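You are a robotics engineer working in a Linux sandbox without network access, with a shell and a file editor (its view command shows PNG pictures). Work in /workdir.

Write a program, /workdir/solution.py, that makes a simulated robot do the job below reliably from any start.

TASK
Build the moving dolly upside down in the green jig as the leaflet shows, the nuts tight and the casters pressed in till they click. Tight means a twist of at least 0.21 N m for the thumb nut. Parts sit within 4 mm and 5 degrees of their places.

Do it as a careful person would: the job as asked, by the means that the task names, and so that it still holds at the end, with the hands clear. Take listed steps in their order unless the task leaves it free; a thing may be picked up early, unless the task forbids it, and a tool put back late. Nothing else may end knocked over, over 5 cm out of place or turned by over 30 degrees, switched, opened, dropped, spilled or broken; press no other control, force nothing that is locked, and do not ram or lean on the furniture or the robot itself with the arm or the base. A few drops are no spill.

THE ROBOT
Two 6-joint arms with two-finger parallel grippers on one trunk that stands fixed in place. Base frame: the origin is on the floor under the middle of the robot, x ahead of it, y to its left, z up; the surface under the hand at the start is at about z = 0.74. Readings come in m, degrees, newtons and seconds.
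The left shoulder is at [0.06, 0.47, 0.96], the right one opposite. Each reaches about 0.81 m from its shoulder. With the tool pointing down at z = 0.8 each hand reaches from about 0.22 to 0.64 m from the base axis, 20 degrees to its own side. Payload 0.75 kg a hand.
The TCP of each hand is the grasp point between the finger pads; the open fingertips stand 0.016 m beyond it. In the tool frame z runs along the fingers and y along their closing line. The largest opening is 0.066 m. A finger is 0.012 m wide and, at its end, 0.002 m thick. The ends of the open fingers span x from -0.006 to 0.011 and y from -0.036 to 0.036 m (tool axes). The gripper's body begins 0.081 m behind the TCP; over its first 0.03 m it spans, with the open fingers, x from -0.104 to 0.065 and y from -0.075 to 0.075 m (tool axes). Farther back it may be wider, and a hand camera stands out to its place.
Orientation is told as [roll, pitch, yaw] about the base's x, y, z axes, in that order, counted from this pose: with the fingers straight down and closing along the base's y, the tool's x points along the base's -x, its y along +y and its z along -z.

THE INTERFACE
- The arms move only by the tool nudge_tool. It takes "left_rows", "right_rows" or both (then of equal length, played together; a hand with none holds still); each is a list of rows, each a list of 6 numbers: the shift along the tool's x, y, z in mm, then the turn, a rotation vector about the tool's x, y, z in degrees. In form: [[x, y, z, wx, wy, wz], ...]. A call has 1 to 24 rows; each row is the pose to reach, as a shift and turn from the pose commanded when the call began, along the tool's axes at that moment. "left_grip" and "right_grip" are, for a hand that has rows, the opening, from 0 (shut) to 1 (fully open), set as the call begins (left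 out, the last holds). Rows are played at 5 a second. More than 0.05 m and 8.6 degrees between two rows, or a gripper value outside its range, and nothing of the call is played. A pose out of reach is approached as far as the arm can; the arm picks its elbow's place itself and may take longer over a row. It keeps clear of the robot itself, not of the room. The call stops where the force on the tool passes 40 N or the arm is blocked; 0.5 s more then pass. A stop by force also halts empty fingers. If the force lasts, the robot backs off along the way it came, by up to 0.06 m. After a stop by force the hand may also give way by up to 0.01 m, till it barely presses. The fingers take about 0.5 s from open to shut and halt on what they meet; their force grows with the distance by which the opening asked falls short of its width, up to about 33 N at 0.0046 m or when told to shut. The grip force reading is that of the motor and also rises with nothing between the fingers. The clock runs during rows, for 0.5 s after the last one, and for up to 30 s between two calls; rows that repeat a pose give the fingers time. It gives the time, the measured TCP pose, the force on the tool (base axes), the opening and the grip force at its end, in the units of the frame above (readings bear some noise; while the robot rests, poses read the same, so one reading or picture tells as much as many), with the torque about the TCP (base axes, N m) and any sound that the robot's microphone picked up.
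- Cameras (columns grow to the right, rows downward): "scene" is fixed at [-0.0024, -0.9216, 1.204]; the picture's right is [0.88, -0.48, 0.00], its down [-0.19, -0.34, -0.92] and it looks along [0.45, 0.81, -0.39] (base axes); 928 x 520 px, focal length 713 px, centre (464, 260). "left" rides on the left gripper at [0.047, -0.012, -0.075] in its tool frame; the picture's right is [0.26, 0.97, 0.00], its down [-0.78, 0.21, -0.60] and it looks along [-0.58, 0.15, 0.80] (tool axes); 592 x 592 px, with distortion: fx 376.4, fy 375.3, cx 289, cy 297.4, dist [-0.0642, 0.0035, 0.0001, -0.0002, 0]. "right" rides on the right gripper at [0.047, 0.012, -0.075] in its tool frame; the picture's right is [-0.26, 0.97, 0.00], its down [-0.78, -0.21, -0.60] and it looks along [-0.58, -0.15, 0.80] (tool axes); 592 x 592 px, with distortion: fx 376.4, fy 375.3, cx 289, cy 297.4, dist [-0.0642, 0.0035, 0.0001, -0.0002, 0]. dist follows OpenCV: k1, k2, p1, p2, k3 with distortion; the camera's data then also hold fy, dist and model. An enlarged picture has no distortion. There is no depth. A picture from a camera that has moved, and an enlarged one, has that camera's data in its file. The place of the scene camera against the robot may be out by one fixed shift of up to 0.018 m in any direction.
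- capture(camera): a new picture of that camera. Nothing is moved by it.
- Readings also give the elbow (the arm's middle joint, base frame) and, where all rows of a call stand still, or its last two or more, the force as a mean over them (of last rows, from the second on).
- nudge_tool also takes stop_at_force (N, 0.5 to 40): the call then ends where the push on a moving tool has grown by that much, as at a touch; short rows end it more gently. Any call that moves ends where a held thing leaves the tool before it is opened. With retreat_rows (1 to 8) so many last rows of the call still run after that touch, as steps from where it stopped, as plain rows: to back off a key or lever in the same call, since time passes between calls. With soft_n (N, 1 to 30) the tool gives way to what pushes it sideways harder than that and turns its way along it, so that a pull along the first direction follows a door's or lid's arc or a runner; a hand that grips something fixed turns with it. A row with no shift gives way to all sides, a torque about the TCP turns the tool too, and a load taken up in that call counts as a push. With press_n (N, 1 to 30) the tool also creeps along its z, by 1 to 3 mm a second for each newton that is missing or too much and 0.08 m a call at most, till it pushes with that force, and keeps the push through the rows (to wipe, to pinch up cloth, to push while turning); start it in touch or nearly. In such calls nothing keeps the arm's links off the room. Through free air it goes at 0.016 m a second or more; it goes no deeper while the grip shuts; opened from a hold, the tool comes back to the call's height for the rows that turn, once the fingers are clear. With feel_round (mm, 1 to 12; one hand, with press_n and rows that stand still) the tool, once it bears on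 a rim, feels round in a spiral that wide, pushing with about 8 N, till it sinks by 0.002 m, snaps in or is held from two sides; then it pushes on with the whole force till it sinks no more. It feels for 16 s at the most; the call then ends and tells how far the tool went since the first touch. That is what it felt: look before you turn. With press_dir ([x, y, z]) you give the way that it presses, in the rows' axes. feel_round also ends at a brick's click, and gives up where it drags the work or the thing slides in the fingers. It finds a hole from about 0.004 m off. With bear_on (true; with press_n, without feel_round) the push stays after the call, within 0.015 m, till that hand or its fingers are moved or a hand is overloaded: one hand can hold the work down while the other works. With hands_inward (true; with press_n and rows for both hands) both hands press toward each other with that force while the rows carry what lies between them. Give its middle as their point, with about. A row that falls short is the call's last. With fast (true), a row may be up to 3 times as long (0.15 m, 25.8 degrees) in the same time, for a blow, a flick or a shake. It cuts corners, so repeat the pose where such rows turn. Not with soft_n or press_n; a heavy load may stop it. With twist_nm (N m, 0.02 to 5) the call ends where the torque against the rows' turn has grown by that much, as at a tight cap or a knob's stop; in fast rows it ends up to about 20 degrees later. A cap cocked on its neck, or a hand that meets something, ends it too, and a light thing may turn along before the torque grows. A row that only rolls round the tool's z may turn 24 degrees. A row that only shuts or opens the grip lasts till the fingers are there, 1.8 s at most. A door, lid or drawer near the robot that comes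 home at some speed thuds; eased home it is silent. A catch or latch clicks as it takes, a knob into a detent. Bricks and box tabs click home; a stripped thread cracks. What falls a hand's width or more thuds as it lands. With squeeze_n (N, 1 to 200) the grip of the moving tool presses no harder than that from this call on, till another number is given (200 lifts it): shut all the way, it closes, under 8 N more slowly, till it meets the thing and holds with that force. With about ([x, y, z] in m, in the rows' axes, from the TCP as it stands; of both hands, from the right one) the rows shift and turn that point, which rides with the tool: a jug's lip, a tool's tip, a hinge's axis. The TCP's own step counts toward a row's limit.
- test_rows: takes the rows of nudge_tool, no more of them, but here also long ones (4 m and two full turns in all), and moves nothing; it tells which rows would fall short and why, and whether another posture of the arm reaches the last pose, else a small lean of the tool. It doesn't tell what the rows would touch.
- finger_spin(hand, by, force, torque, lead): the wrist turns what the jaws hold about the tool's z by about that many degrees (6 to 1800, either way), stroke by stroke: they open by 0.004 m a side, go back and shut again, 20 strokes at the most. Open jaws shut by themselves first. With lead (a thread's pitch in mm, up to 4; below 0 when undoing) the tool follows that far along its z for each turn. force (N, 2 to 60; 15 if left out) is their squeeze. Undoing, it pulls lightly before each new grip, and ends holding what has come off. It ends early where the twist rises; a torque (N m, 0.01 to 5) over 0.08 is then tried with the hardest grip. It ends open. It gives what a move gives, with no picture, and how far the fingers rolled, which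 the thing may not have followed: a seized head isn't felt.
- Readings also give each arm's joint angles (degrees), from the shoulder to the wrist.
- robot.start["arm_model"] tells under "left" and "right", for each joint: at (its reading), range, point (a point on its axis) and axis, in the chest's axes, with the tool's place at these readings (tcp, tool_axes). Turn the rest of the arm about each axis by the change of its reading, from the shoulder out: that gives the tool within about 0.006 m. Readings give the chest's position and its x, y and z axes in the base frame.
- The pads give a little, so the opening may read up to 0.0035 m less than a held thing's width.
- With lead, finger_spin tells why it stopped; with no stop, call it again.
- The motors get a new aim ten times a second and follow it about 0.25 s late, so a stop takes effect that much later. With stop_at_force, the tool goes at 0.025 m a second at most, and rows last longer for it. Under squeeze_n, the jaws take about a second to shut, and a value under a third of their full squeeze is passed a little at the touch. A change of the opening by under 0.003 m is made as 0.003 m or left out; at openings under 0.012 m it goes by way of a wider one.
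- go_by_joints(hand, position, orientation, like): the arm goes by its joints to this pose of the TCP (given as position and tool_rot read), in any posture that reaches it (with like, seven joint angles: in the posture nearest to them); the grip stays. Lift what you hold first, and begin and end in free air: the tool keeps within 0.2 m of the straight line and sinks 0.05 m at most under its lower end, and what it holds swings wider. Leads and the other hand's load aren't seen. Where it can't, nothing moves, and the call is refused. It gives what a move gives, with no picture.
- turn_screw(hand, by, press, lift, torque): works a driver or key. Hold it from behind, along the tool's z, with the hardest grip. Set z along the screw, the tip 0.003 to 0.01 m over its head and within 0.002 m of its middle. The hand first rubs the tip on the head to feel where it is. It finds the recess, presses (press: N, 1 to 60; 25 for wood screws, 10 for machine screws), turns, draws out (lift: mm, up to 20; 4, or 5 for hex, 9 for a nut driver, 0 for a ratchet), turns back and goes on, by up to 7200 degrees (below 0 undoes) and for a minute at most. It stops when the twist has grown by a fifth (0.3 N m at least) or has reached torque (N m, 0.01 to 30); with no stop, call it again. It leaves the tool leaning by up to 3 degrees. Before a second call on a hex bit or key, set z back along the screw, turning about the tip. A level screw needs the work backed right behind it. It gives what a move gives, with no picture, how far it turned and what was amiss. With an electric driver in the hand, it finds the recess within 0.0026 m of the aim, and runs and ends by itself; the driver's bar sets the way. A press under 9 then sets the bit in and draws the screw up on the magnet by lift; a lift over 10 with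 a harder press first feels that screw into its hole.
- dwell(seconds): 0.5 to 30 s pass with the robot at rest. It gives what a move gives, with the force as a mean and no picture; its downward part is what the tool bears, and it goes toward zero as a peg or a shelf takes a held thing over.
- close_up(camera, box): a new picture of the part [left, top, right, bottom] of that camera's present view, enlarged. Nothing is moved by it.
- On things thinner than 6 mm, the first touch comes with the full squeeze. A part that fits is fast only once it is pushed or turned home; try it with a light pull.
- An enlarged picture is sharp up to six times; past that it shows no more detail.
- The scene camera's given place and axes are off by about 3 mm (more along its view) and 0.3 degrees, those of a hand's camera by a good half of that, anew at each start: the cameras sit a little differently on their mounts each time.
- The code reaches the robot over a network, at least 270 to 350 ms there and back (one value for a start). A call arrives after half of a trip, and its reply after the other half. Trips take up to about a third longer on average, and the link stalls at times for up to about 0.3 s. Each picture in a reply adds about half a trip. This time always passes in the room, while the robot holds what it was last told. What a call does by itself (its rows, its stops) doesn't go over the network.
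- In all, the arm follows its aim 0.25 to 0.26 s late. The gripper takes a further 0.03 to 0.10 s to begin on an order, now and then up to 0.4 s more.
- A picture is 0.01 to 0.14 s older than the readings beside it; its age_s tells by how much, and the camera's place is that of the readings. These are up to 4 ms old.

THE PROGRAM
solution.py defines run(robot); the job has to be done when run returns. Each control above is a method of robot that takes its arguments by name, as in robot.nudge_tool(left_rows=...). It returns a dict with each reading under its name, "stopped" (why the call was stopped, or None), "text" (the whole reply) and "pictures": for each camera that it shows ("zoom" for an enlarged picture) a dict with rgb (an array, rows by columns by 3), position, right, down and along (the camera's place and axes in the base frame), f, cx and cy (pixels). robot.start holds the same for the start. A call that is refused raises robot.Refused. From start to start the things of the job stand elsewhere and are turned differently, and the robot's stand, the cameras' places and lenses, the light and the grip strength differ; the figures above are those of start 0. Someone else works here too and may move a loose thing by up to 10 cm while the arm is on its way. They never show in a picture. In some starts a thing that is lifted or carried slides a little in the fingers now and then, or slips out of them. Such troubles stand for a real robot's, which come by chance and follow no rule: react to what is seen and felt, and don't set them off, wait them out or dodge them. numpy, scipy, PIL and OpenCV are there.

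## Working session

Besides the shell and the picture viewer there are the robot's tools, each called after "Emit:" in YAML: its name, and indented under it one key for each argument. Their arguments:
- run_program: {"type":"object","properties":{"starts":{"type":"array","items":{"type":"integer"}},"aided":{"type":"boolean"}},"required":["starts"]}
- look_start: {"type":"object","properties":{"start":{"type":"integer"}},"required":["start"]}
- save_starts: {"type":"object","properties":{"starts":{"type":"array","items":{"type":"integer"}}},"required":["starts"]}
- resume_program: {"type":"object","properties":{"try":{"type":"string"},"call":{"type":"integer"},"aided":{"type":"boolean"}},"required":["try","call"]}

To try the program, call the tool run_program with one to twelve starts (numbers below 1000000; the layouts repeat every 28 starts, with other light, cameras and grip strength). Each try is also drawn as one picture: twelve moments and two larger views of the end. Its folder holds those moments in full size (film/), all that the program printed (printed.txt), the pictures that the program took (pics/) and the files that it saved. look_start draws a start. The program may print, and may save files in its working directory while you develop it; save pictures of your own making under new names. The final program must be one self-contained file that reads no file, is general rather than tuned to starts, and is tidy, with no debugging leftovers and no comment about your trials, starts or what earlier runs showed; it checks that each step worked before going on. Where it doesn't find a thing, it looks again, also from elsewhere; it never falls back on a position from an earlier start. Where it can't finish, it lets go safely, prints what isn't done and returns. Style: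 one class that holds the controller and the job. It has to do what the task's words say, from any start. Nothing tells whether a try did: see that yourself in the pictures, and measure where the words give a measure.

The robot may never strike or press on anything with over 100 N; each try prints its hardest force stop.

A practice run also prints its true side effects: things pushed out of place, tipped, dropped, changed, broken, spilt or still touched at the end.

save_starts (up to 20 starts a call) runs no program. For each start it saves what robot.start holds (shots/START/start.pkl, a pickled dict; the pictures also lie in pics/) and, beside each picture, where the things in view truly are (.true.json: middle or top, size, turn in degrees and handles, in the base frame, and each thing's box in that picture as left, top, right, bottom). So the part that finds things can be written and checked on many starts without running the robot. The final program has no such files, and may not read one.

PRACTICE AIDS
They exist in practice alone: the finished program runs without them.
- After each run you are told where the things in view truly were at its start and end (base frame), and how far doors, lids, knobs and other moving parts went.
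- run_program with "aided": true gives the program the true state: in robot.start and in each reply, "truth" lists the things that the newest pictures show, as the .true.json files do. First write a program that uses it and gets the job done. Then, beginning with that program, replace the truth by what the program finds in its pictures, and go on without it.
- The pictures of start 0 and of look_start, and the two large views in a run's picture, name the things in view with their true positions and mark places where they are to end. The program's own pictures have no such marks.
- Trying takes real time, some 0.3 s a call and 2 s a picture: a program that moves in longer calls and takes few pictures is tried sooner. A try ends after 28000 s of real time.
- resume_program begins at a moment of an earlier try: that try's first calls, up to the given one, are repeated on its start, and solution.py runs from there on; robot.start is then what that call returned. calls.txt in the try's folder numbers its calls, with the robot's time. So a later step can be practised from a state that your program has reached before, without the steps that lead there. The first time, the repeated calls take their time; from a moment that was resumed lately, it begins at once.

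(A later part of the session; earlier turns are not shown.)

```bash
cd /workdir; ls; ls dev dev/src; wc -l dev/src/*; cat solution.py; cat dev/mk.py; ls runs | tail -15; free -m
```

```text
cal.pkl
ck
dev
m.png
m1.png
m2.png
m_1.png
m_10.png
m_7.png
m_8.png
pics
runs
shots
solution.py
start0
dev:
__pycache__
an1.py
an2.py
an3.py
an4.py
an5.py
an6.py
an7.py
an8.py
base0.py
cast0.py
cast1.py
cast2.py
ck.py
col1.py
ctx.sh
det1.py
det2.py
det3.py
det4.py
dims1.py
dims2.py
disc.py
disc2.py
disc3.py
dry.py
dry2.py
ed.py
fing.py
fing2.py
fing3.py
fing4.py
harness.py
hold1.py
hold2.py
hold3.py
hold4.py
jit.py
jit2.py
job.py
kin.py
leaf0.py
leaf1.py
lg
mk.py
mont.py
ov.py
plan0.py
plot.py
recal.py
show.py
sm
sol_bars.py
sol_casters.py
sol_full.py
src
src_032
src_034
src_bak1
stiff.py
t1.py
t2.py
t3.py
t4.py
t5.py
t6.py
t7.py
t8.py
taps.py
taps2.py
trk0.py
u.py
vs.py
why.py

dev/src:
a_geometry.py
b_parts.py
c_vision.py
d_arm.py
e_class.py
   169 dev/src/a_geometry.py
    82 dev/src/b_parts.py
   492 dev/src/c_vision.py
   348 dev/src/d_arm.py
  1104 dev/src/e_class.py
  2195 total
import sys; sys.path.insert(0,'/workdir/dev')
from harness import *
def run(robot):
    b,resumed=Dev.open(robot)
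    def marked(name):
        f=getattr(type(b),name)
        def g(s):
            if name=='survey' and resumed: return
            f(s); s.mark(name)
        setattr(type(b),name,g)
    for n in 'survey lay_bars lay_boards lay_washers screw_nuts press_casters'.split(): marked(n)
    try: b.build()
    except Timeout: print('dev timeout')
    except Exception: traceback.print_exc(file=b.f) if hasattr(b,'f') else traceback.print_exc(); print('exception')
    finally: b.dump()
import glob
open('/workdir/dev/job.py','w').write(''.join(open(f).read() for f in sorted(glob.glob('/workdir/dev/src/[a-z]_*.py'))))
032_start8
033_start10
033_start7
034_start14
034_start15
034_start16
034_start17
034_start18
034_start19
034_start20
034_start21
034_start22
034_start23
034_start24
034_start25
               total        used        free      shared  buff/cache   available
Mem:            3984         367        3485          13         375        3617
Swap:              0           0           0
```

```bash
cd /workdir; cat dev/src/a_geometry.py dev/src/b_parts.py
```

```text
"""Builds the moving dolly upside down in its jig, with two arms and their hand cameras.

Lengths are millimetres and angles radians. The work frame has its origin on the table under
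the middle of the jig, x along the rails, y along the long boards and z up.
"""
from contextlib import suppress
from types import SimpleNamespace

import cv2
import numpy as np
from scipy.spatial import ConvexHull
from scipy.spatial.transform import Rotation

cv2.setNumThreads(1)
inverse = np.linalg.inv
norm = np.linalg.norm
rad = np.radians
X, Y, Z = np.eye(3)


# ---------------------------------------------------------------- poses

def turn(vector):
    """Rotation matrices from rotation vectors."""
    vector = np.array(vector, float)
    return Rotation.from_rotvec(vector.reshape(-1, 3)).as_matrix().reshape(vector.shape + (3,))


def about(axis, angle):
    return turn(np.asarray(angle, float)[..., None] * axis)


def turn_vector(matrix):
    matrix = np.array(matrix)
    return Rotation.from_matrix(matrix.reshape(-1, 3, 3)).as_rotvec().reshape(matrix.shape[:-1])


def swing(a, b):
    """The shortest rotation that takes the unit vector a to b."""
    axis = np.cross(a, b)
    sine = norm(axis, axis=-1, keepdims=True)
    return turn(axis / np.maximum(sine, 1e-9) * np.arctan2(sine, (a * b).sum(-1, keepdims=True)))


def unit(vector):
    return vector / np.maximum(norm(vector, axis=-1, keepdims=True), 1e-9)


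def pose(place=(0, 0, 0), axes=np.eye(3)):
    place = np.asarray(place, float)
    result = np.zeros(np.broadcast_shapes(place.shape[:-1], axes.shape[:-2]) + (4, 4))
    result[..., :3, :3], result[..., :3, 3], result[..., 3, 3] = axes, place, 1
    return result


def carry(frame, points):
    """Points (n by 3) of one or many frames, in the frames' parent."""
    return points @ np.swapaxes(frame[..., :3, :3], -1, -2) + frame[..., None, :3, 3]


def spot(frame, point):
    return frame[..., :3, :3] @ np.asarray(point, float) + frame[..., :3, 3]


def shifted(frame, shift):
    return pose(frame[..., :3, 3] + shift, frame[..., :3, :3])


def moved(frame, step):
    """The frame shifted by step[:3] and turned by step[3:] about its own origin."""
    return pose(frame[..., :3, 3] + step[..., :3], turn(step[..., 3:]) @ frame[..., :3, :3])


def step_to(goal, frame):
    """The step that moves the frame onto the goal."""
    turned = turn_vector(goal[..., :3, :3] @ np.swapaxes(frame[..., :3, :3], -1, -2))
    return np.concatenate([goal[..., :3, 3] - frame[..., :3, 3], turned], -1)


def slopes(function, at, steps):
    """Numerical derivative of a vector function."""
    value = function(at)
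    return np.stack([(function(at + d) - value) / d.sum() for d in np.diag(steps)], -1)


# ---------------------------------------------------------------- shapes

def solid(corners, colour=None):
    """A convex body: its planes, its triangles and its edges with the normals on both sides."""
    corners = np.asarray(corners, float)
    hull = ConvexHull(corners)
    normals, edges = hull.equations[:, :3], []
    for face, (triangle, neighbours) in enumerate(zip(hull.simplices, hull.neighbors)):
        for opposite, other in enumerate(neighbours):
            bend = normals[face] @ normals[other]
            if other > face and bend < 0.9995:
                ends = corners[np.delete(triangle, opposite)].ravel()
                edges.append(np.r_[ends, normals[face], normals[other], bend < 0.75])
    return SimpleNamespace(corners=corners, planes=np.unique(hull.equations.round(5), axis=0),
                           triangles=corners[hull.simplices], normals=normals,
                           edges=np.array(edges), colour=colour)


def rectangle(length, width, z, at=(0, 0)):
    return np.array([[at[0] + a * length / 2, at[1] + b * width / 2, z]
                     for a in (-1, 1) for b in (-1, 1)])


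def circle(radius, z, at=(0, 0), sides=20):
    angle = np.arange(sides) * 2 * np.pi / sides
    return np.c_[at[0] + radius * np.cos(angle), at[1] + radius * np.sin(angle), np.full(sides, z)]


def block(length, width, low, high, at=(0, 0), colour=None):
    return solid(np.r_[rectangle(length, width, low, at), rectangle(length, width, high, at)], colour)


def lathe(profile, at=(0, 0), colour=None, sides=20, frame=np.eye(4)):
    """A body of revolution from (radius, height) pairs."""
    return solid(carry(frame, np.vstack([circle(r, z, at, sides) for r, z in profile])), colour)


def rim(radius, z, at=(0, 0), facing=1, frame=np.eye(4)):
    """A circle drawn on a face, such as the mouth of a hole."""
    points = carry(frame, circle(radius, z, at))
    normal = np.tile(facing * frame[:3, 2], (len(points), 1))
    edges = np.c_[points, np.roll(points, 1, 0), normal, normal, np.ones(len(points))]
    return SimpleNamespace(planes=None, edges=edges, colour=None)


def skin(body, spacing):
    """Evenly spread points on a body, with their normals."""
    a, b, c = body.triangles.swapaxes(0, 1)
    reach = np.cumsum(norm(np.cross(b - a, c - a), axis=1)) / 2
    count = np.arange(max(1, round(reach[-1] / spacing ** 2)))
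    face = np.searchsorted(reach, (count + 0.5) / len(count) * reach[-1])
    u, v = np.sqrt((count * 0.7549 + 0.3) % 1)[:, None], ((count * 0.5698 + 0.6) % 1)[:, None]
    return (1 - u) * a[face] + u * (1 - v) * b[face] + u * v * c[face], body.normals[face]


def wire(edges, spacing):
    """Points along edges."""
    points = [np.linspace(e[:3], e[3:6], int(norm(e[3:6] - e[:3]) / spacing) + 2) for e in edges]
    points = np.vstack(points)
    return points[np.unique(np.round(points / (0.6 * spacing)), axis=0, return_index=True)[1]]


def shape(parts, spacing):
    """Bodies and rims as one rigid shape, with a coloured skin."""
    bodies = [part for part in parts if part.planes is not None]
    points, normals, colours = [], [], []
    for body in bodies:
        place, normal = skin(body, spacing)
        bare = np.ones(len(place), bool)
        for other in bodies:
            if other is not body:
                outside = (place + spacing / 2 * normal) @ other.planes[:, :3].T + other.planes[:, 3]
                bare &= outside.max(1) > 0
        points.append(place[bare])
        normals.append(normal[bare])
        colours += [str(body.colour)] * bare.sum()
    corners = np.vstack([body.corners for body in bodies])
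    edges = np.vstack([part.edges for part in parts])
    return SimpleNamespace(
        bodies=bodies, edges=edges, points=np.vstack(points), normals=np.vstack(normals),
        colours=np.array(colours), spacing=spacing, corners=corners, size=norm(corners, axis=1).max(),
        edge_colours=np.concatenate([[str(part.colour)] * len(part.edges) for part in parts]),
        hull=wire(edges[edges[:, 12] > 0], spacing))


# ---------------------------------------------------------------- parts

JIG_TOP, BAR, BOARD, STUD, DOWEL = 12.0, 21.0, 18.0, 54.5, 38.0
PITCH_X, RAIL_Y, SOCKET_Y = 78.0, 100.0, 142.0
RACK_HOLES, RACK_TOP, PEGS = (-112.5, -37.5, 37.5, 112.5), 19.0, (-90, -30, 30, 90)
NUT, STEM, AXLE = 7.3, 16.0, np.array([15.8, 0, 40.5])


def jig_shape():
    parts = [block(248.2, 318.1, 0, JIG_TOP, colour="green")]
    for end in (-1, 1):
        for y in (-133, -67, -25, 25, 67, 133):
            parts.append(block(23.8, 7, JIG_TOP, JIG_TOP + 7, (end * 72.5, y)))
        for y in (-RAIL_Y, 0, RAIL_Y):
            parts.append(block(10.6, 29, JIG_TOP, JIG_TOP + 7, (end * 112, y)))
        parts += [rim(3.5, JIG_TOP, (end * 113, y)) for y in (-149.1, 149.1)]
    return shape(parts, 14)


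def pins(top, tip):
    return [lathe([(3.75, BAR), (3.75, top - 1.5), (tip, top)], (x, 0), sides=12) for x in (-PITCH_X, PITCH_X)]


def rail_shape():
    carpet = solid(np.r_[rectangle(206, 52, 0), rectangle(210, 56, 2), rectangle(210, 56, 10), rectangle(207, 53, 13)])
    return shape([block(206, 52, 13, BAR, colour="wood"), carpet] + pins(STUD, 3), 9)


def board_shape():
    holes = [rim(4.5, BOARD, (x, 0)) for x in (-RAIL_Y, 0, RAIL_Y)]
    sockets = [rim(radius, BOARD, (x, 0)) for x in (-SOCKET_Y, SOCKET_Y) for radius in (5.1, 12)]
    return shape([block(320, 50, 0, BOARD, colour="wood")] + holes + sockets, 10)


def holder_shape():
    pegs = [lathe([(radius, low), (radius, high)], (x, 0), sides=12)
            for x in PEGS for radius, low, high in ((7, 6, 16), (3.7, 16, 24))]
    return shape([block(250, 36, 0, 6, colour="tan")] + pegs, 8)


def caster_shape():
    axle = pose(AXLE, about(X, -np.pi / 2))
    plate = ((-13.4, 8.1), (-13.8, 9.8), (19.6, 8.1), (23.3, 43.7), (20.3, 47.4), (9.4, 47.4), (6.9, 45.8))
    parts = [lathe([(3.5, -STEM), (4.9, 2.3 - STEM), (4.9, 0)], colour="steel", sides=12),
             lathe([(15.8, 0), (15.8, 7.3)], colour="steel"),
             block(33.3, 22.9, 8.4, 10.6, (2.95, 0)),
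             lathe([(24.5, -7.1), (25, -5.6), (25, 5.6), (24.5, 7.1)], colour="red", sides=24, frame=axle)]
    for side in (-1, 1):
        parts += [solid([[x, side * y, z] for y in (11.55, 13.35) for x, z in plate], "steel"),
                  rim(14.6, side * 9, facing=side, frame=axle), rim(4.4, side * 14.8, facing=side, frame=axle)]
    form = shape(parts, 5)
    form.colours[(form.colours == "red") & (norm((form.points - AXLE)[:, [0, 2]], axis=1) < 14.6)] = "steel"
    return form


def finger_blade(side, opening):
    """The wedge of one finger in the tool frame."""
    corners = [[x, side * (opening / 2 + y), z]
               for xs, ys, z in (((-1.8, 7.8), (0.2, 3.4), 16), ((-23.7, 20.4), (6.3, 28.8), -45))
               for x in xs for y in ys]
    return solid(corners)


def finger_root(side, opening):
    return block(60, 29, -85, -45, (3, side * (opening / 2 + 20.5)))


FORMS = {
    "jig": jig_shape(),
    "leaflet": shape([solid([[x, y, z] for y in (-208, 208) for x, z in ((0, 0), (142, 268), (215, 0))], "paper")], 24),
    "rack": shape([block(285, 40, 0, RACK_TOP, colour="oak")] + [rim(5.5, RACK_TOP, (x, 0)) for x in RACK_HOLES], 9),
    "holder": holder_shape(),
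    "slat": shape([block(210, 40, 0, BAR, colour="wood")] + pins(DOWEL, 2.8), 9),
    "rail": rail_shape(),
    "board": board_shape(),
    "washer": shape([lathe([(13, -1), (13, 1)], colour="grey", sides=24), rim(4.4, 1), rim(4.4, -1, facing=-1)], 3),
    "nut": shape([lathe([(14.56, -3.6), (14.56, NUT)], colour="dark", sides=10), lathe([(9, -NUT), (9, -3.6)]),
                  rim(4.1, NUT), rim(4.1, -NUT, facing=-1)], 4),
    "caster": caster_shape(),
}
JIG = FORMS["jig"]
```

```bash
cd /workdir; cat dev/src/c_vision.py
```

```text
# ---------------------------------------------------------------- pictures

SIDE = 640
SURE = 0.42


def develop(picture):
    """A hand camera's picture without its distortion."""
    focal = picture["f"]
    lens = np.array([[focal, 0, picture["cx"]], [0, picture["fy"], picture["cy"]], [0, 0, 1]])
    ideal = np.array([[focal, 0, SIDE / 2], [0, focal, SIDE / 2], [0, 0, 1]])
    columns, rows = cv2.initUndistortRectifyMap(lens, np.array(picture["dist"], float), None, ideal,
                                                (SIDE, SIDE), cv2.CV_32FC1)
    rgb = np.ascontiguousarray(picture["rgb"])
    outside = (np.minimum(columns, rows) < 3) | (columns > rgb.shape[1] - 4) | (rows > rgb.shape[0] - 4)
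    rgb = cv2.remap(rgb, columns, rows, cv2.INTER_CUBIC, borderMode=cv2.BORDER_REPLICATE)
    tone = np.uint8(cv2.GaussianBlur(15.7 * np.sqrt(rgb.astype(np.float32) + 8), (0, 0), 0.6))
    return SimpleNamespace(rgb=rgb, tone=tone, focal=focal, outside=outside, blind=outside, backdrop=False, odds={})


def camera_reading(picture):
    axes = np.array([picture["right"], picture["down"], picture["along"]]).T
    return pose(1000 * np.array(picture["position"]), Rotation.from_matrix(axes).as_matrix())


def seen_from(view, frame):
    """The same picture with its camera somewhere else."""
    return SimpleNamespace(**{**vars(view), "frame": frame})


def project(view, points):
    local = (points - view.frame[:3, 3]) @ view.frame[:3, :3]
    return local[..., :2] / np.maximum(local[..., 2:], 4) * view.focal + SIDE / 2


def lookup(image, pixels):
    index = np.clip(np.rint(pixels), 0, SIDE - 1).astype(int)
    return image[index[..., 1], index[..., 0]]


def silhouette(view, corner_sets, margin):
    """The pixels covered by convex bodies."""
    mask = np.zeros((SIDE, SIDE), np.uint8)
    for corners in corner_sets:
        depth = (corners - view.frame[:3, 3]) @ view.frame[:3, 2] - 5
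        near, far = depth < 0, depth >= 0
        share = depth[far][:, None] / (depth[far][:, None] - depth[near])
        cuts = corners[far][:, None] + share[..., None] * (corners[near] - corners[far][:, None])
        if far.any():
            pixels = project(view, np.r_[corners[far], cuts.reshape(-1, 3)])
            cv2.fillConvexPoly(mask, cv2.convexHull(np.rint(pixels).astype(np.int32)), 1)
    return cv2.dilate(mask, np.ones((2 * margin + 1,) * 2, np.uint8)) > 0


def hidden(bodies, points, eye):
    """Which points the bodies hide from the eye."""
    hit = np.zeros(len(points), bool)
    for body in bodies:
        height = points @ body.planes[:, :3].T + body.planes[:, 3] + 0.2
        rate = (eye - points) @ body.planes[:, :3].T
        share = -height / np.where(np.abs(rate) < 1e-9, 1e-9, rate)
        hit |= np.where(rate < 0, share, 0).max(1) < np.where(rate >= 0, share, 1).min(1)
    return hit


def outline(view, form, frame, others=(), step=5):
    """Points along the edges of a shape that the view should show."""
    eye, edges = spot(inverse(frame), view.frame[:3, 3]), form.edges
    first, second = (((eye - edges[:, :3]) * edges[:, k:k + 3]).sum(1) > 0 for k in (6, 9))
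    edges = edges[(first != second) | (first & (edges[:, 12] > 0))]
    run = edges[:, 3:6] - edges[:, :3]
    nearest = np.clip(((eye - edges[:, :3]) * run).sum(1) / (run * run).sum(1), 0, 1)[:, None]
    sight = edges[:, :3] + (nearest + 0.5) / 2 * run - eye
    length = norm(np.cross(run, unit(sight)), axis=1) * view.focal / norm(sight, axis=1) + 1e-6
    marks = np.arange(step / 2, length.sum(), step)
    index = np.searchsorted(np.cumsum(length), marks)
    share = ((np.cumsum(length)[index] - marks) / length[index])[:, None]
    points = edges[index, :3] + share * run[index]
    world = carry(frame, points)
    pixels = project(view, world)
    along = unit(project(view, carry(frame, points + 0.1 * unit(run[index]))) - pixels)
    keep = ((world - view.frame[:3, 3]) @ view.frame[:3, 2] > 15) & ~lookup(view.blind, pixels)
    keep &= (np.abs(pixels - SIDE / 2) < SIDE / 2 - 2).all(1)
    keep[keep] = ~hidden(form.bodies, points[keep], eye)
    for other in others:
        back = inverse(other.frame)
        keep[keep] = ~hidden(other.form.bodies, carry(back, world[keep]), spot(back, view.frame[:3, 3]))
    return SimpleNamespace(points=points[keep], pixels=pixels[keep], across=along[keep][:, ::-1] * [1, -1])


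def nearby_edges(view, line, reach):
    """For each outline point, offsets and weights of the three strongest edges across it."""
    if not len(line.points):
        return np.zeros((0, 3)), np.zeros((0, 3))
    track = line.pixels[:, None] + line.across[:, None] * np.arange(-reach - 1, reach + 2)[:, None]
    along = (line.across[:, ::-1] * [1, -1])[:, None]
    tones = sum(cv2.remap(view.tone, (track + side * along).astype(np.float32), None, cv2.INTER_LINEAR,
                          borderMode=cv2.BORDER_REPLICATE) / 3 for side in (-1.2, 0, 1.2))
    slope = norm(tones[:, 2:] - tones[:, :-2], axis=2) / 2
    before, middle, after = slope[:, :-2], slope[:, 1:-1], slope[:, 2:]
    peak = (middle >= before) & (middle > after) & (middle > 2.5) & ~lookup(view.blind, track[:, 2:-2])
    offset = np.arange(1 - reach, reach) + (before - after) / 2 / np.minimum(before - 2 * middle + after, -1e-3)
    weight = np.where(peak, middle / (middle + 10), 0)
    best = np.argsort(-weight, 1)[:, :3]
    return np.take_along_axis(offset * peak, best, 1), np.take_along_axis(weight, best, 1)


def fit(form, frame, views, spread, others=(), prior=None, reaches=(9, 5, 3), slack=0.7):
    """Moves a shape until its edges lie on those of the pictures.

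    spread is the covariance of its pose about the prior; slack is how far, in mm, each camera
    may be off. Returns the pose, the share of edges that agree, their number and the information.
    """
    prior = frame if prior is None else prior
    count = len(views)
    stiffness = np.zeros((6 + 2 * count,) * 2)
    stiffness[:6, :6] = 4 * inverse(spread)
    focus = [view.focal / norm(view.frame[:3, 3] - frame[:3, 3]) for view in views]
    stiffness[6:, 6:] = np.diag(4 / (slack * np.repeat(focus, 2) + 1e-3) ** 2)
    drift = np.zeros((count, 2))
    for reach in reaches:
        lines = [outline(view, form, frame, others, max(2.0, min(5.0, form.size * scale / 25)))
                 for view, scale in zip(views, focus)]
        for line, shift in zip(lines, drift):
            line.pixels = line.pixels + shift
        found = [nearby_edges(view, line, reach) for view, line in zip(views, lines)]
        for blur in np.geomspace(reach / 2, max(reach / 5, 0.6), 5):
            matrix = stiffness.copy()
            pull = stiffness @ np.r_[step_to(prior, frame), -drift.ravel()]
            agree = []
            for k, (view, line, (offset, weight)) in enumerate(zip(views, lines, found)):
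                world = carry(frame, line.points)
                pixels = project(view, world)
                miss = offset - ((pixels + drift[k] - line.pixels) * line.across).sum(1)[:, None]
                weight = weight * np.exp(-0.5 * (miss / blur) ** 2)
                total = weight.sum(1)
                miss, total = (weight * miss).sum(1) / (total + 1e-9), total / (total + 0.15)
                rate = ((project(view, world + 0.01 * np.eye(3)[:, None]) - pixels) * line.across).sum(2).T * 100
                rows = np.zeros((len(world), len(pull)))
                rows[:, :6] = np.c_[rate, np.cross(world - frame[:3, 3], rate)]
                rows[:, 6 + 2 * k:8 + 2 * k] = line.across
                matrix += rows.T @ (rows * total[:, None])
                pull += rows.T @ (total * miss)
                agree.append(total)
            step = np.linalg.solve(matrix, pull)
            frame, drift = moved(frame, step[:6]), drift + step[6:].reshape(-1, 2)
    agree = np.concatenate(agree)
    return SimpleNamespace(frame=frame, quality=agree.sum() / (len(agree) + 5), count=len(agree),
                           information=(matrix - stiffness)[:6, :6])


def refine(form, frame, views, spread, others=(), reaches=(9, 5, 3), slack=0):
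    """Fits a shape near a pose, reaching farther if it fits badly; a nut's corners may be turned any way."""
    starts, best = frame @ TWISTS if form is FORMS["nut"] else [frame], SimpleNamespace(quality=-1.0)
    for wider, farther in ((1, ()), (4, (2 * reaches[0],))):
        if best.quality < 0.55:
            fits = [fit(form, start, views, wider * spread, others, None, farther + reaches, slack) for start in starts]
            found = max(fits, key=lambda found: found.quality)
            best = found if found.quality > best.quality + 0.04 else best
    return best


def table_colour(view):
    """The usual colour of the bare table in a view, or None if it shows too little of it."""
    ground = np.array([[x, y, 0.0] for x in range(-190, 220, 6) for y in range(-470, 480, 6)])
    pixels = project(view, ground)
    pixels = pixels[(np.abs(pixels - SIDE / 2) < SIDE / 2).all(1) & ~lookup(view.blind, pixels)]
    colours = np.log(lookup(view.rgb, pixels) + 6.0)
    red, green, blue = colours.T
    colours = colours[(np.abs(red - green - 0.2) < 0.15) & (np.abs(red - blue - 0.3) < 0.25) & (green < 5.25)]
    if len(colours) < 200:
        return None
    alike = (np.abs(colours[:, 1] - np.arange(4, 5.25, 0.03)[:, None]) < 0.09)
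    return np.median(colours[alike[alike.sum(1).argmax()]], 0)


def odds(view, colour):
    """For each pixel, from -1 to 1, whether it has this colour."""
    if not view.odds:
        small = cv2.resize(np.float32(view.rgb), None, fx=0.5, fy=0.5, interpolation=cv2.INTER_AREA)
        red, green, blue = (np.log(cv2.GaussianBlur(channel, (0, 0), 0.4) + 6) - float(level)
                            for channel, level in zip(cv2.split(small), view.table))
        plain = np.minimum((0.27 - green + red) / 0.04, (0.3 - red + green) / 0.1)
        grey = np.minimum((blue - red - 0.11) / 0.06, plain)
        bright = (green - 0.27) / 0.1
        table = np.minimum(np.minimum(-grey, plain), -bright)
        values = {"green": np.minimum(green - red + float(view.table[1] - view.table[0]) - 0.06, green - blue + 0.15) / 0.06,
                  "red": (red - green - 0.3) / 0.12,
                  "wood": np.minimum(bright, plain),
                  "oak": np.minimum(np.minimum(green - 0.12, 0.64 - green) / 0.1, plain),
                  "tan": np.maximum(np.minimum((red - blue - 0.08) / 0.05, (green - 0.03) / 0.08), np.minimum(grey, 0)),
                  "grey": grey,
                  "steel": np.minimum(np.maximum(grey, np.minimum(-0.1, -0.6 * table)), (0.4 - red + green) / 0.1),
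                  "dark": np.minimum(grey, (0.1 - green) / 0.1),
                  "paper": np.clip(np.minimum(grey, bright), 0, 1) - np.clip(table, 0, 1),
                  "table": table}
        view.odds.update({name: np.int8(100 * np.clip(value, -1, 1)) for name, value in values.items()})
    return cv2.resize(view.odds[colour] * np.float32(0.01), (SIDE, SIDE)) * ~(view.blind | view.backdrop)


def covered(view, things, above):
    """The pixels taken up by the parts of things that are higher than some level."""
    corner_sets = [carry(thing.frame, body.corners) for thing in things for body in thing.form.bodies]
    return silhouette(view, [np.maximum(c, [-np.inf, -np.inf, above]) for c in corner_sets if c[:, 2].max() > above], 1)


def cover(form, frames, views, maps):
    """How much of each pose's skin falls on pixels of the right colour, as an area in mm^2."""
    total = np.zeros(len(frames))
    for colour, images in maps.items():
        mine = form.colours == colour
        points = carry(frames, form.points[mine])
        normals = form.normals[mine] @ np.swapaxes(frames[:, :3, :3], 1, 2)
        for view, image in zip(views, images):
            sight = view.frame[:3, 3] - points
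            distance = norm(sight, axis=2)
            facing = np.maximum((sight * normals).sum(2), 0) * distance.mean() ** 2 / distance ** 3
            total += (facing * lookup(image, project(view, points))).sum(1)
    return total * form.spacing ** 2 / len(views)


def colour_maps(form, views, others=(), above=0):
    """For each colour of a shape and each view, the odds where no other thing is in the way."""
    twins = [other for other in others if other.form is form and form.size < 100]
    free = [~covered(view, others, above) & ~covered(view, twins, 0) for view in views]
    return {colour: [cv2.GaussianBlur(odds(view, colour) * mask, (0, 0), 2) for view, mask in zip(views, free)]
            for colour in set(form.colours) - {"None"}}


def search(form, frame, views, spread, maps, rounds=8, count=160):
    """Finds the pose near the given one whose skin best covers its colours in the pictures."""
    dice = np.random.default_rng(0)
    mean, cloud, stiffness = np.zeros(6), spread, inverse(spread)
    for _ in range(rounds):
        steps = mean + dice.standard_normal((count, 6)) @ np.linalg.cholesky(cloud).T
        steps[0] = mean
        score = cover(form, moved(frame, steps), views, maps)
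        score -= 0.003 * abs(score.max()) * ((steps @ stiffness) * steps).sum(1)
        best = steps[np.argsort(-score)[:count // 8]]
        cloud = 0.7 * (best - mean).T @ (best - mean) / len(best) + 0.15 * cloud
        mean = best.mean(0)
    return moved(frame, mean)


def loose(shift, lift, tilt, yaw):
    """A pose covariance from its spreads in mm and degrees."""
    return np.diag(np.r_[shift, shift, lift, rad([tilt, tilt, yaw])] ** 2)


def shown(view, form, frame):
    """The area, in pixels, that a shape takes up in the clear part of a view."""
    points = carry(frame, form.points)
    sight, pixels = view.frame[:3, 3] - points, project(view, points)
    facing = np.maximum((sight * (form.normals @ frame[:3, :3].T)).sum(1), 0) / norm(sight, axis=1) ** 3
    clear = (np.abs(pixels - SIDE / 2) < SIDE / 2).all(1) & ~lookup(view.blind, pixels) & (sight @ view.frame[:3, 2] < 0)
    return (facing * clear).sum() * (form.spacing * view.focal) ** 2


def best_views(views, form, frame, count):
    areas = np.array([shown(view, form, frame) for view in views])
    return [views[k] for k in np.argsort(-areas)[:count] if areas[k] > max(0.12 * areas.max(), 100)]


def likeness(form, frame, views, maps):
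    """From -1 to 1, how well the colours at a pose agree with the shape."""
    full = {colour: [np.abs(image) for image in images] for colour, images in maps.items()}
    return cover(form, frame[None], views, maps)[0] / (cover(form, frame[None], views, full)[0] + 10)


def likeliest(*matches):
    return max(matches, key=lambda found: found.score, default=SimpleNamespace(score=0.0))


def match(form, guesses, views, spread, others, pivot=(0, 0, 0)):
    """The best fit of a shape from groups of guessed poses; its score joins edges and colours."""
    first = guesses[0][0]
    views = best_views(views, form, first, 4)
    if not views:
        return likeliest()
    near = neighbours(form, first, others)
    maps = colour_maps(form, views, near, max(carry(first, form.corners)[:, 2].max() - 3, 0))
    groups, fits = [(group, cover(form, group, views, maps)) for group in guesses], []
    for attempt in range(3):
        for group, rank in groups:
            if np.isfinite(rank.max()):
                guess = group[rank.argmax()].copy()
                rank[norm(step_to(group, guess)[:, 3:], axis=1) < 0.5] = -np.inf
                doubt = pivoted(spread, guess[:3, :3] @ pivot)
                frame = search(form, guess, views, doubt, maps, rounds=6, count=64)
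                found = fit(form, frame, views, doubt, near, prior=guess, reaches=(7, 5, 3, 3))
                found.score = found.quality * np.clip(likeness(form, found.frame, views, maps) + 0.6, 0, 1)
                found.score *= plausible(form, found.frame, others)
                fits.append(found)
        best = likeliest(*fits)
        if best.score > 0.56 or best.score < 0.2:
            break
        if form is FORMS["caster"]:
            groups += [(group, cover(form, group, views, maps)) for group in best.frame @ FORKS[attempt::2]]
    return best


def match_edges(form, guesses, views, spread, others):
    """The best fit by edges alone, for bare metal that mirrors the colours around it."""
    views, near = best_views(views, form, guesses[0], 4), neighbours(form, guesses[0], others)
    fits = [fit(form, guess, views, spread, near) for guess in guesses if views]
    for found in fits:
        found.score = 0.9 * found.quality * plausible(form, found.frame, others)
    return likeliest(*fits)


def neighbours(form, frame, others):
    return [other for other in others if other.kind != "leaflet" and touching(other, frame[:3, 3], form.size + 70)]


def pivoted(spread, lever):
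    """A pose covariance whose turns are about a point this far from the origin."""
    change = np.eye(6)
    change[:3, 3:] = np.cross(np.eye(3), lever)
    return change @ spread @ change.T


def touching(thing, point, gap):
    """Whether a point is within some gap of a thing's bounding box."""
    local = spot(inverse(thing.frame), point)
    return norm(local - np.clip(local, thing.form.corners.min(0), thing.form.corners.max(0))) < gap


def depth_in(thing, points):
    """How deep each point lies in a thing; below zero outside it."""
    local = carry(inverse(thing.frame), points)
    return np.max([-(local @ body.planes[:, :3].T + body.planes[:, 3]).max(1) for body in thing.form.bodies], 0)


# Where other parts have rings that could pass for a washer.
RINGS = {"washer": [(0, 0, 0)], "nut": [(0, 0, 0)], "board": [(-SOCKET_Y, 0, BOARD), (SOCKET_Y, 0, BOARD)],
         "caster": [(0, 0, 4), AXLE - 3 * Y, AXLE + 3 * Y]}


def plausible(form, frame, others):
    """From 0 to 1, whether a shape can be at a pose: borne by something, inside nothing, and not already known."""
    middle, lowest = form.points.mean(0), carry(frame, form.corners)[:, 2].min()
    place, borne, share = spot(frame, middle), lowest < 4, 1.0
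    core = carry(frame, form.points - min(5, form.size / 13) * form.normals)
    for other in others:
        if touching(other, place, form.size + 20):
            twin = other.form is form and norm(spot(other.frame, middle) - place) < 15
            if twin or other.score > SURE and (depth_in(other, core) > 1.5).mean() > 0.25:
                return 0.0
            for at in RINGS.get(other.kind, ()) if form is FORMS["washer"] else ():
                share *= np.interp(norm(spot(other.frame, at) - place), [4, 8, 20, 22], [0, 0.7, 0.7, 1])
            borne = borne or depth_in(other, carry(frame, np.r_[form.points, form.hull])).max() > -4
    return (lowest > -6) * share * (1.0 if borne else 0.6)


CORNER = np.array([-330.0, -620.0])
CELLS = (800, 1260)
PLAN_STEP = 3
PLAN = np.stack(np.meshgrid(*(np.arange(0, n, PLAN_STEP) + c for n, c in zip(CELLS, CORNER)), indexing="ij"), -1)


def cell_of(points):
    """The index into the plan under some points."""
    return tuple(np.clip((points[..., :2] - CORNER) / PLAN_STEP, 0, np.array(PLAN.shape[:2]) - 1).astype(int).T)


def plan(views, colour, height):
    """A colour's odds laid onto a level plane and averaged, steep near views counting most."""
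    total, weights = -0.005, 0.005
    for view in views:
        lens = np.array([[view.focal, 0, SIDE / 2], [0, view.focal, SIDE / 2], [0, 0, 1]]) @ view.frame[:3, :3].T
        mapping = lens @ np.c_[PLAN_STEP * Y, PLAN_STEP * X, np.r_[CORNER, height] - view.frame[:3, 3]]
        value, seen = (cv2.warpPerspective(np.float32(image), mapping, PLAN.shape[1::-1], flags=cv2.INTER_LINEAR | cv2.WARP_INVERSE_MAP)
                       for image in (odds(view, colour), ~view.blind))
        x, y, z = np.float32(PLAN[:, :1, 0] - view.frame[0, 3]), np.float32(PLAN[:1, :, 1] - view.frame[1, 3]), float(height - view.frame[2, 3])
        squared, ahead = x * x + y * y + z * z, x * view.frame[0, 2] + y * view.frame[1, 2] + z * view.frame[2, 2] > 0
        weight = ahead * (z * z / squared) ** 2 * 300 ** 2 / np.maximum(squared, 200 ** 2)
        total, weights = total + weight * value, weights + weight * seen
    return total / weights


def footprints(image, length, width, area):
    """The places (score, x, y, yaw) where a bar, or a disc if there is no length, best stands out in a plan."""
    reach = int((length or width) / 2 / PLAN_STEP) + 6
    x, y = PLAN_STEP * np.mgrid[-reach:reach + 1, -reach:reach + 1]
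    best, heading = np.zeros(image.shape, np.float32), np.zeros(image.shape)
    for yaw in rad(np.arange(0, 180, 5)) if length else [0]:
        u, v = x * np.cos(yaw) + y * np.sin(yaw), y * np.cos(yaw) - x * np.sin(yaw)
        out = np.maximum(np.abs(u) - length / 2, np.abs(v) - width / 2) if length else np.hypot(u, v) - width / 2
        inside, around = out < 0, (out > 2) & (out < 11)
        kernel = np.float32(inside / inside.sum() - 0.5 * around / around.sum())
        score = cv2.filter2D((image + 1) / 2, -1, kernel, borderType=cv2.BORDER_CONSTANT) * area
        best, heading = np.maximum(best, score), np.where(score > best, yaw, heading)
    places = []
    while len(places) < 30 and best.max() > 0.15:
        cell = np.unravel_index(best.argmax(), best.shape)
        places.append((best[cell], *PLAN[cell], heading[cell]))
        along = (PLAN - PLAN[cell]) @ about(Z, heading[cell])[:2, :2]
        best[np.hypot(np.maximum(np.abs(along[..., 0]) - length / 2, 0), along[..., 1]) < 0.75 * width] = 0
    return places


# For each kind: its colour, the length and width of its footprint, and that footprint's heights.
LOOKS = {"board": ("wood", 320, 50, (BOARD,)), "rail": ("wood", 206, 52, (BAR,)), "slat": ("wood", 210, 40, (BAR,)),
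         "rack": ("oak", 285, 40, (RACK_TOP,)), "holder": ("tan", 250, 36, (6,)),
         "caster": ("red", 0, 46, (20, 36)), "nut": ("dark", 0, 29, (12,)), "washer": ("grey", 0, 26, (2, 15))}
CASTER_RESTS = ((about(X, rad(93.5)), 14), (about(X, rad(-93.5)), 14), (about(Y, rad(52)), 25))
# The poses of a caster that leave its wheel where it is.
FORKS = np.array([pose(AXLE, about(Y, rad(np.arange(0, 360, 15) + 7.5 * k)) @ about(Z, np.pi * side)) @ pose(-AXLE)
                  for side in (0, 1) for k in (0, 1)])
TWISTS = pose(np.zeros(3), about(Z, rad([0, -12, 12])))


def slants(angles):
    """The level orientation, and those tilted by some angles all round."""
    return turn(np.vstack([np.zeros(3)] + [circle(rad(angle), 0, sides=8) for angle in angles]))


def guesses_for(kind, x, y, yaw, level, height, askew):
    """Groups of poses in which a kind may rest at a place, and their spread."""
    yaws = about(Z, rad(np.arange(0, 360, 12)))
    if kind == "caster":
        return [pose([x, y, level + lift] - yaws @ rest @ AXLE, yaws @ rest) for rest, lift in CASTER_RESTS], loose(3, 4, 12 + 8 * askew, 8)
    if kind == "nut":
        rests = [pose([[x, y, level + NUT]]), pose([[x, y, level + NUT]], about(X, np.pi)), pose([x, y, level + 14], yaws @ about(X, np.pi / 2))]
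        return [rest @ twist for rest in rests for twist in TWISTS], loose(3, 1 + 3 * askew, 2 + 15 * askew, 6)
    if kind == "washer":
        return [pose([x, y, level + height], slants((25, 55) if askew else (25,)))], loose(3, 4, 12, 1)
    if askew:
        tilts = np.array([about(Y, rad(pitch)) @ about(X, rad(roll)) for pitch in (-12, -6, 0, 6, 12) for roll in (-30, -15, 0, 15, 30)])
        return [pose([x, y, level + height], about(Z, yaw) @ tilts) @ pose(-height * Z)], loose(6, 6, 6, 3)
    return [pose([[x, y, level]], about(Z, yaw))], loose(4, 0.7, 0.5, 2)


def sightings(kind, views, area, levels, others, count, askew=False):
    """The best matches of a kind within an area of the plan, resting on one of the levels."""
    colour, length, width, heights = LOOKS[kind]
    places = [(*place, level, height) for level in levels for height in heights
              for place in footprints(plan(views, colour, level + height), length, width, area)]
    rivals = [other for other in others if (kind, other.kind) != ("washer", "holder")]
    found, tried, pivot = [], [], AXLE * (kind == "caster")
    for score, x, y, yaw, level, height in sorted(places, reverse=True):
        taken = any(touching(other, [x, y, level + height + 3 * (height < 8)], 1 + 6 * (other.form.size < 20)) for other in rivals
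                    if other.kind != "jig" and (kind != "caster" or other.kind == "caster"))
        if taken or any(np.hypot(x - a, y - b) < 0.6 * width for a, b in tried):
            continue
        tried.append((x, y))
        guesses, spread = guesses_for(kind, x, y, yaw, level, height, askew)
        found.append(match(FORMS[kind], guesses, views, spread, others, pivot))
        if sum(match.score > (0.6 if length else 0.5) for match in found) == count or len(found) == count + 6:
            break
    return sorted(found, key=lambda match: -match.score)


def joined(things):
    """Several things as one shape, as far as fitting needs it."""
    edges, bodies = [], []
    for thing in things:
        old, axes = thing.form.edges, thing.frame[:3, :3].T
        edges.append(np.c_[carry(thing.frame, old[:, :3]), carry(thing.frame, old[:, 3:6]),
                           old[:, 6:9] @ axes, old[:, 9:12] @ axes, old[:, 12]])
        bodies += [SimpleNamespace(planes=body.planes @ inverse(thing.frame)) for body in thing.form.bodies]
    return SimpleNamespace(edges=np.vstack(edges), bodies=bodies, size=JIG.size)


def top_of(thing):
    return carry(thing.frame, thing.form.corners)[:, 2].max()


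def middle_of(thing):
    return spot(thing.frame, thing.form.points.mean(0))


def table_top(views):
    """The cells of the plan that lie between the table's near, right and left edges."""
    bare, x, y = plan(views, "table", 0), PLAN[:, 0, 0], PLAN[0, :, 1]

    def rise(profile, places, allowed):
        return places[np.argmax(np.convolve(profile, np.repeat([1, -1], 6), "same") - 99 * ~allowed)]

    lengthwise, across = bare[:, np.abs(y) < 400].mean(1), bare[np.abs(x) < 170].mean(0)
    near = rise(lengthwise, x, (x < -160) & (x > -300))
    right, left = rise(across, y, (y < -450) & (y > -600)), rise(-across, y, (y > 500) & (y < 620))
    return (PLAN[..., 0] > near) & (PLAN[..., 1] > right) & (PLAN[..., 1] < left)


def find_leaflet(views):
    form = FORMS["leaflet"]
    guesses = pose([[x, y, 0] for x in range(180, 320, 15) for y in range(-160, 161, 20)])
    views = sorted(views, key=lambda view: -shown(view, form, pose([240, 0, 0])))[:8]
    maps = colour_maps(form, views)
    frame = search(form, guesses[cover(form, guesses, views, maps).argmax()], views, loose(15, 0.1, 0.1, 4), maps)
    return fit(form, frame, views, loose(8, 0.3, 0.3, 2), reaches=(20, 12, 7, 4), slack=1.5)
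```

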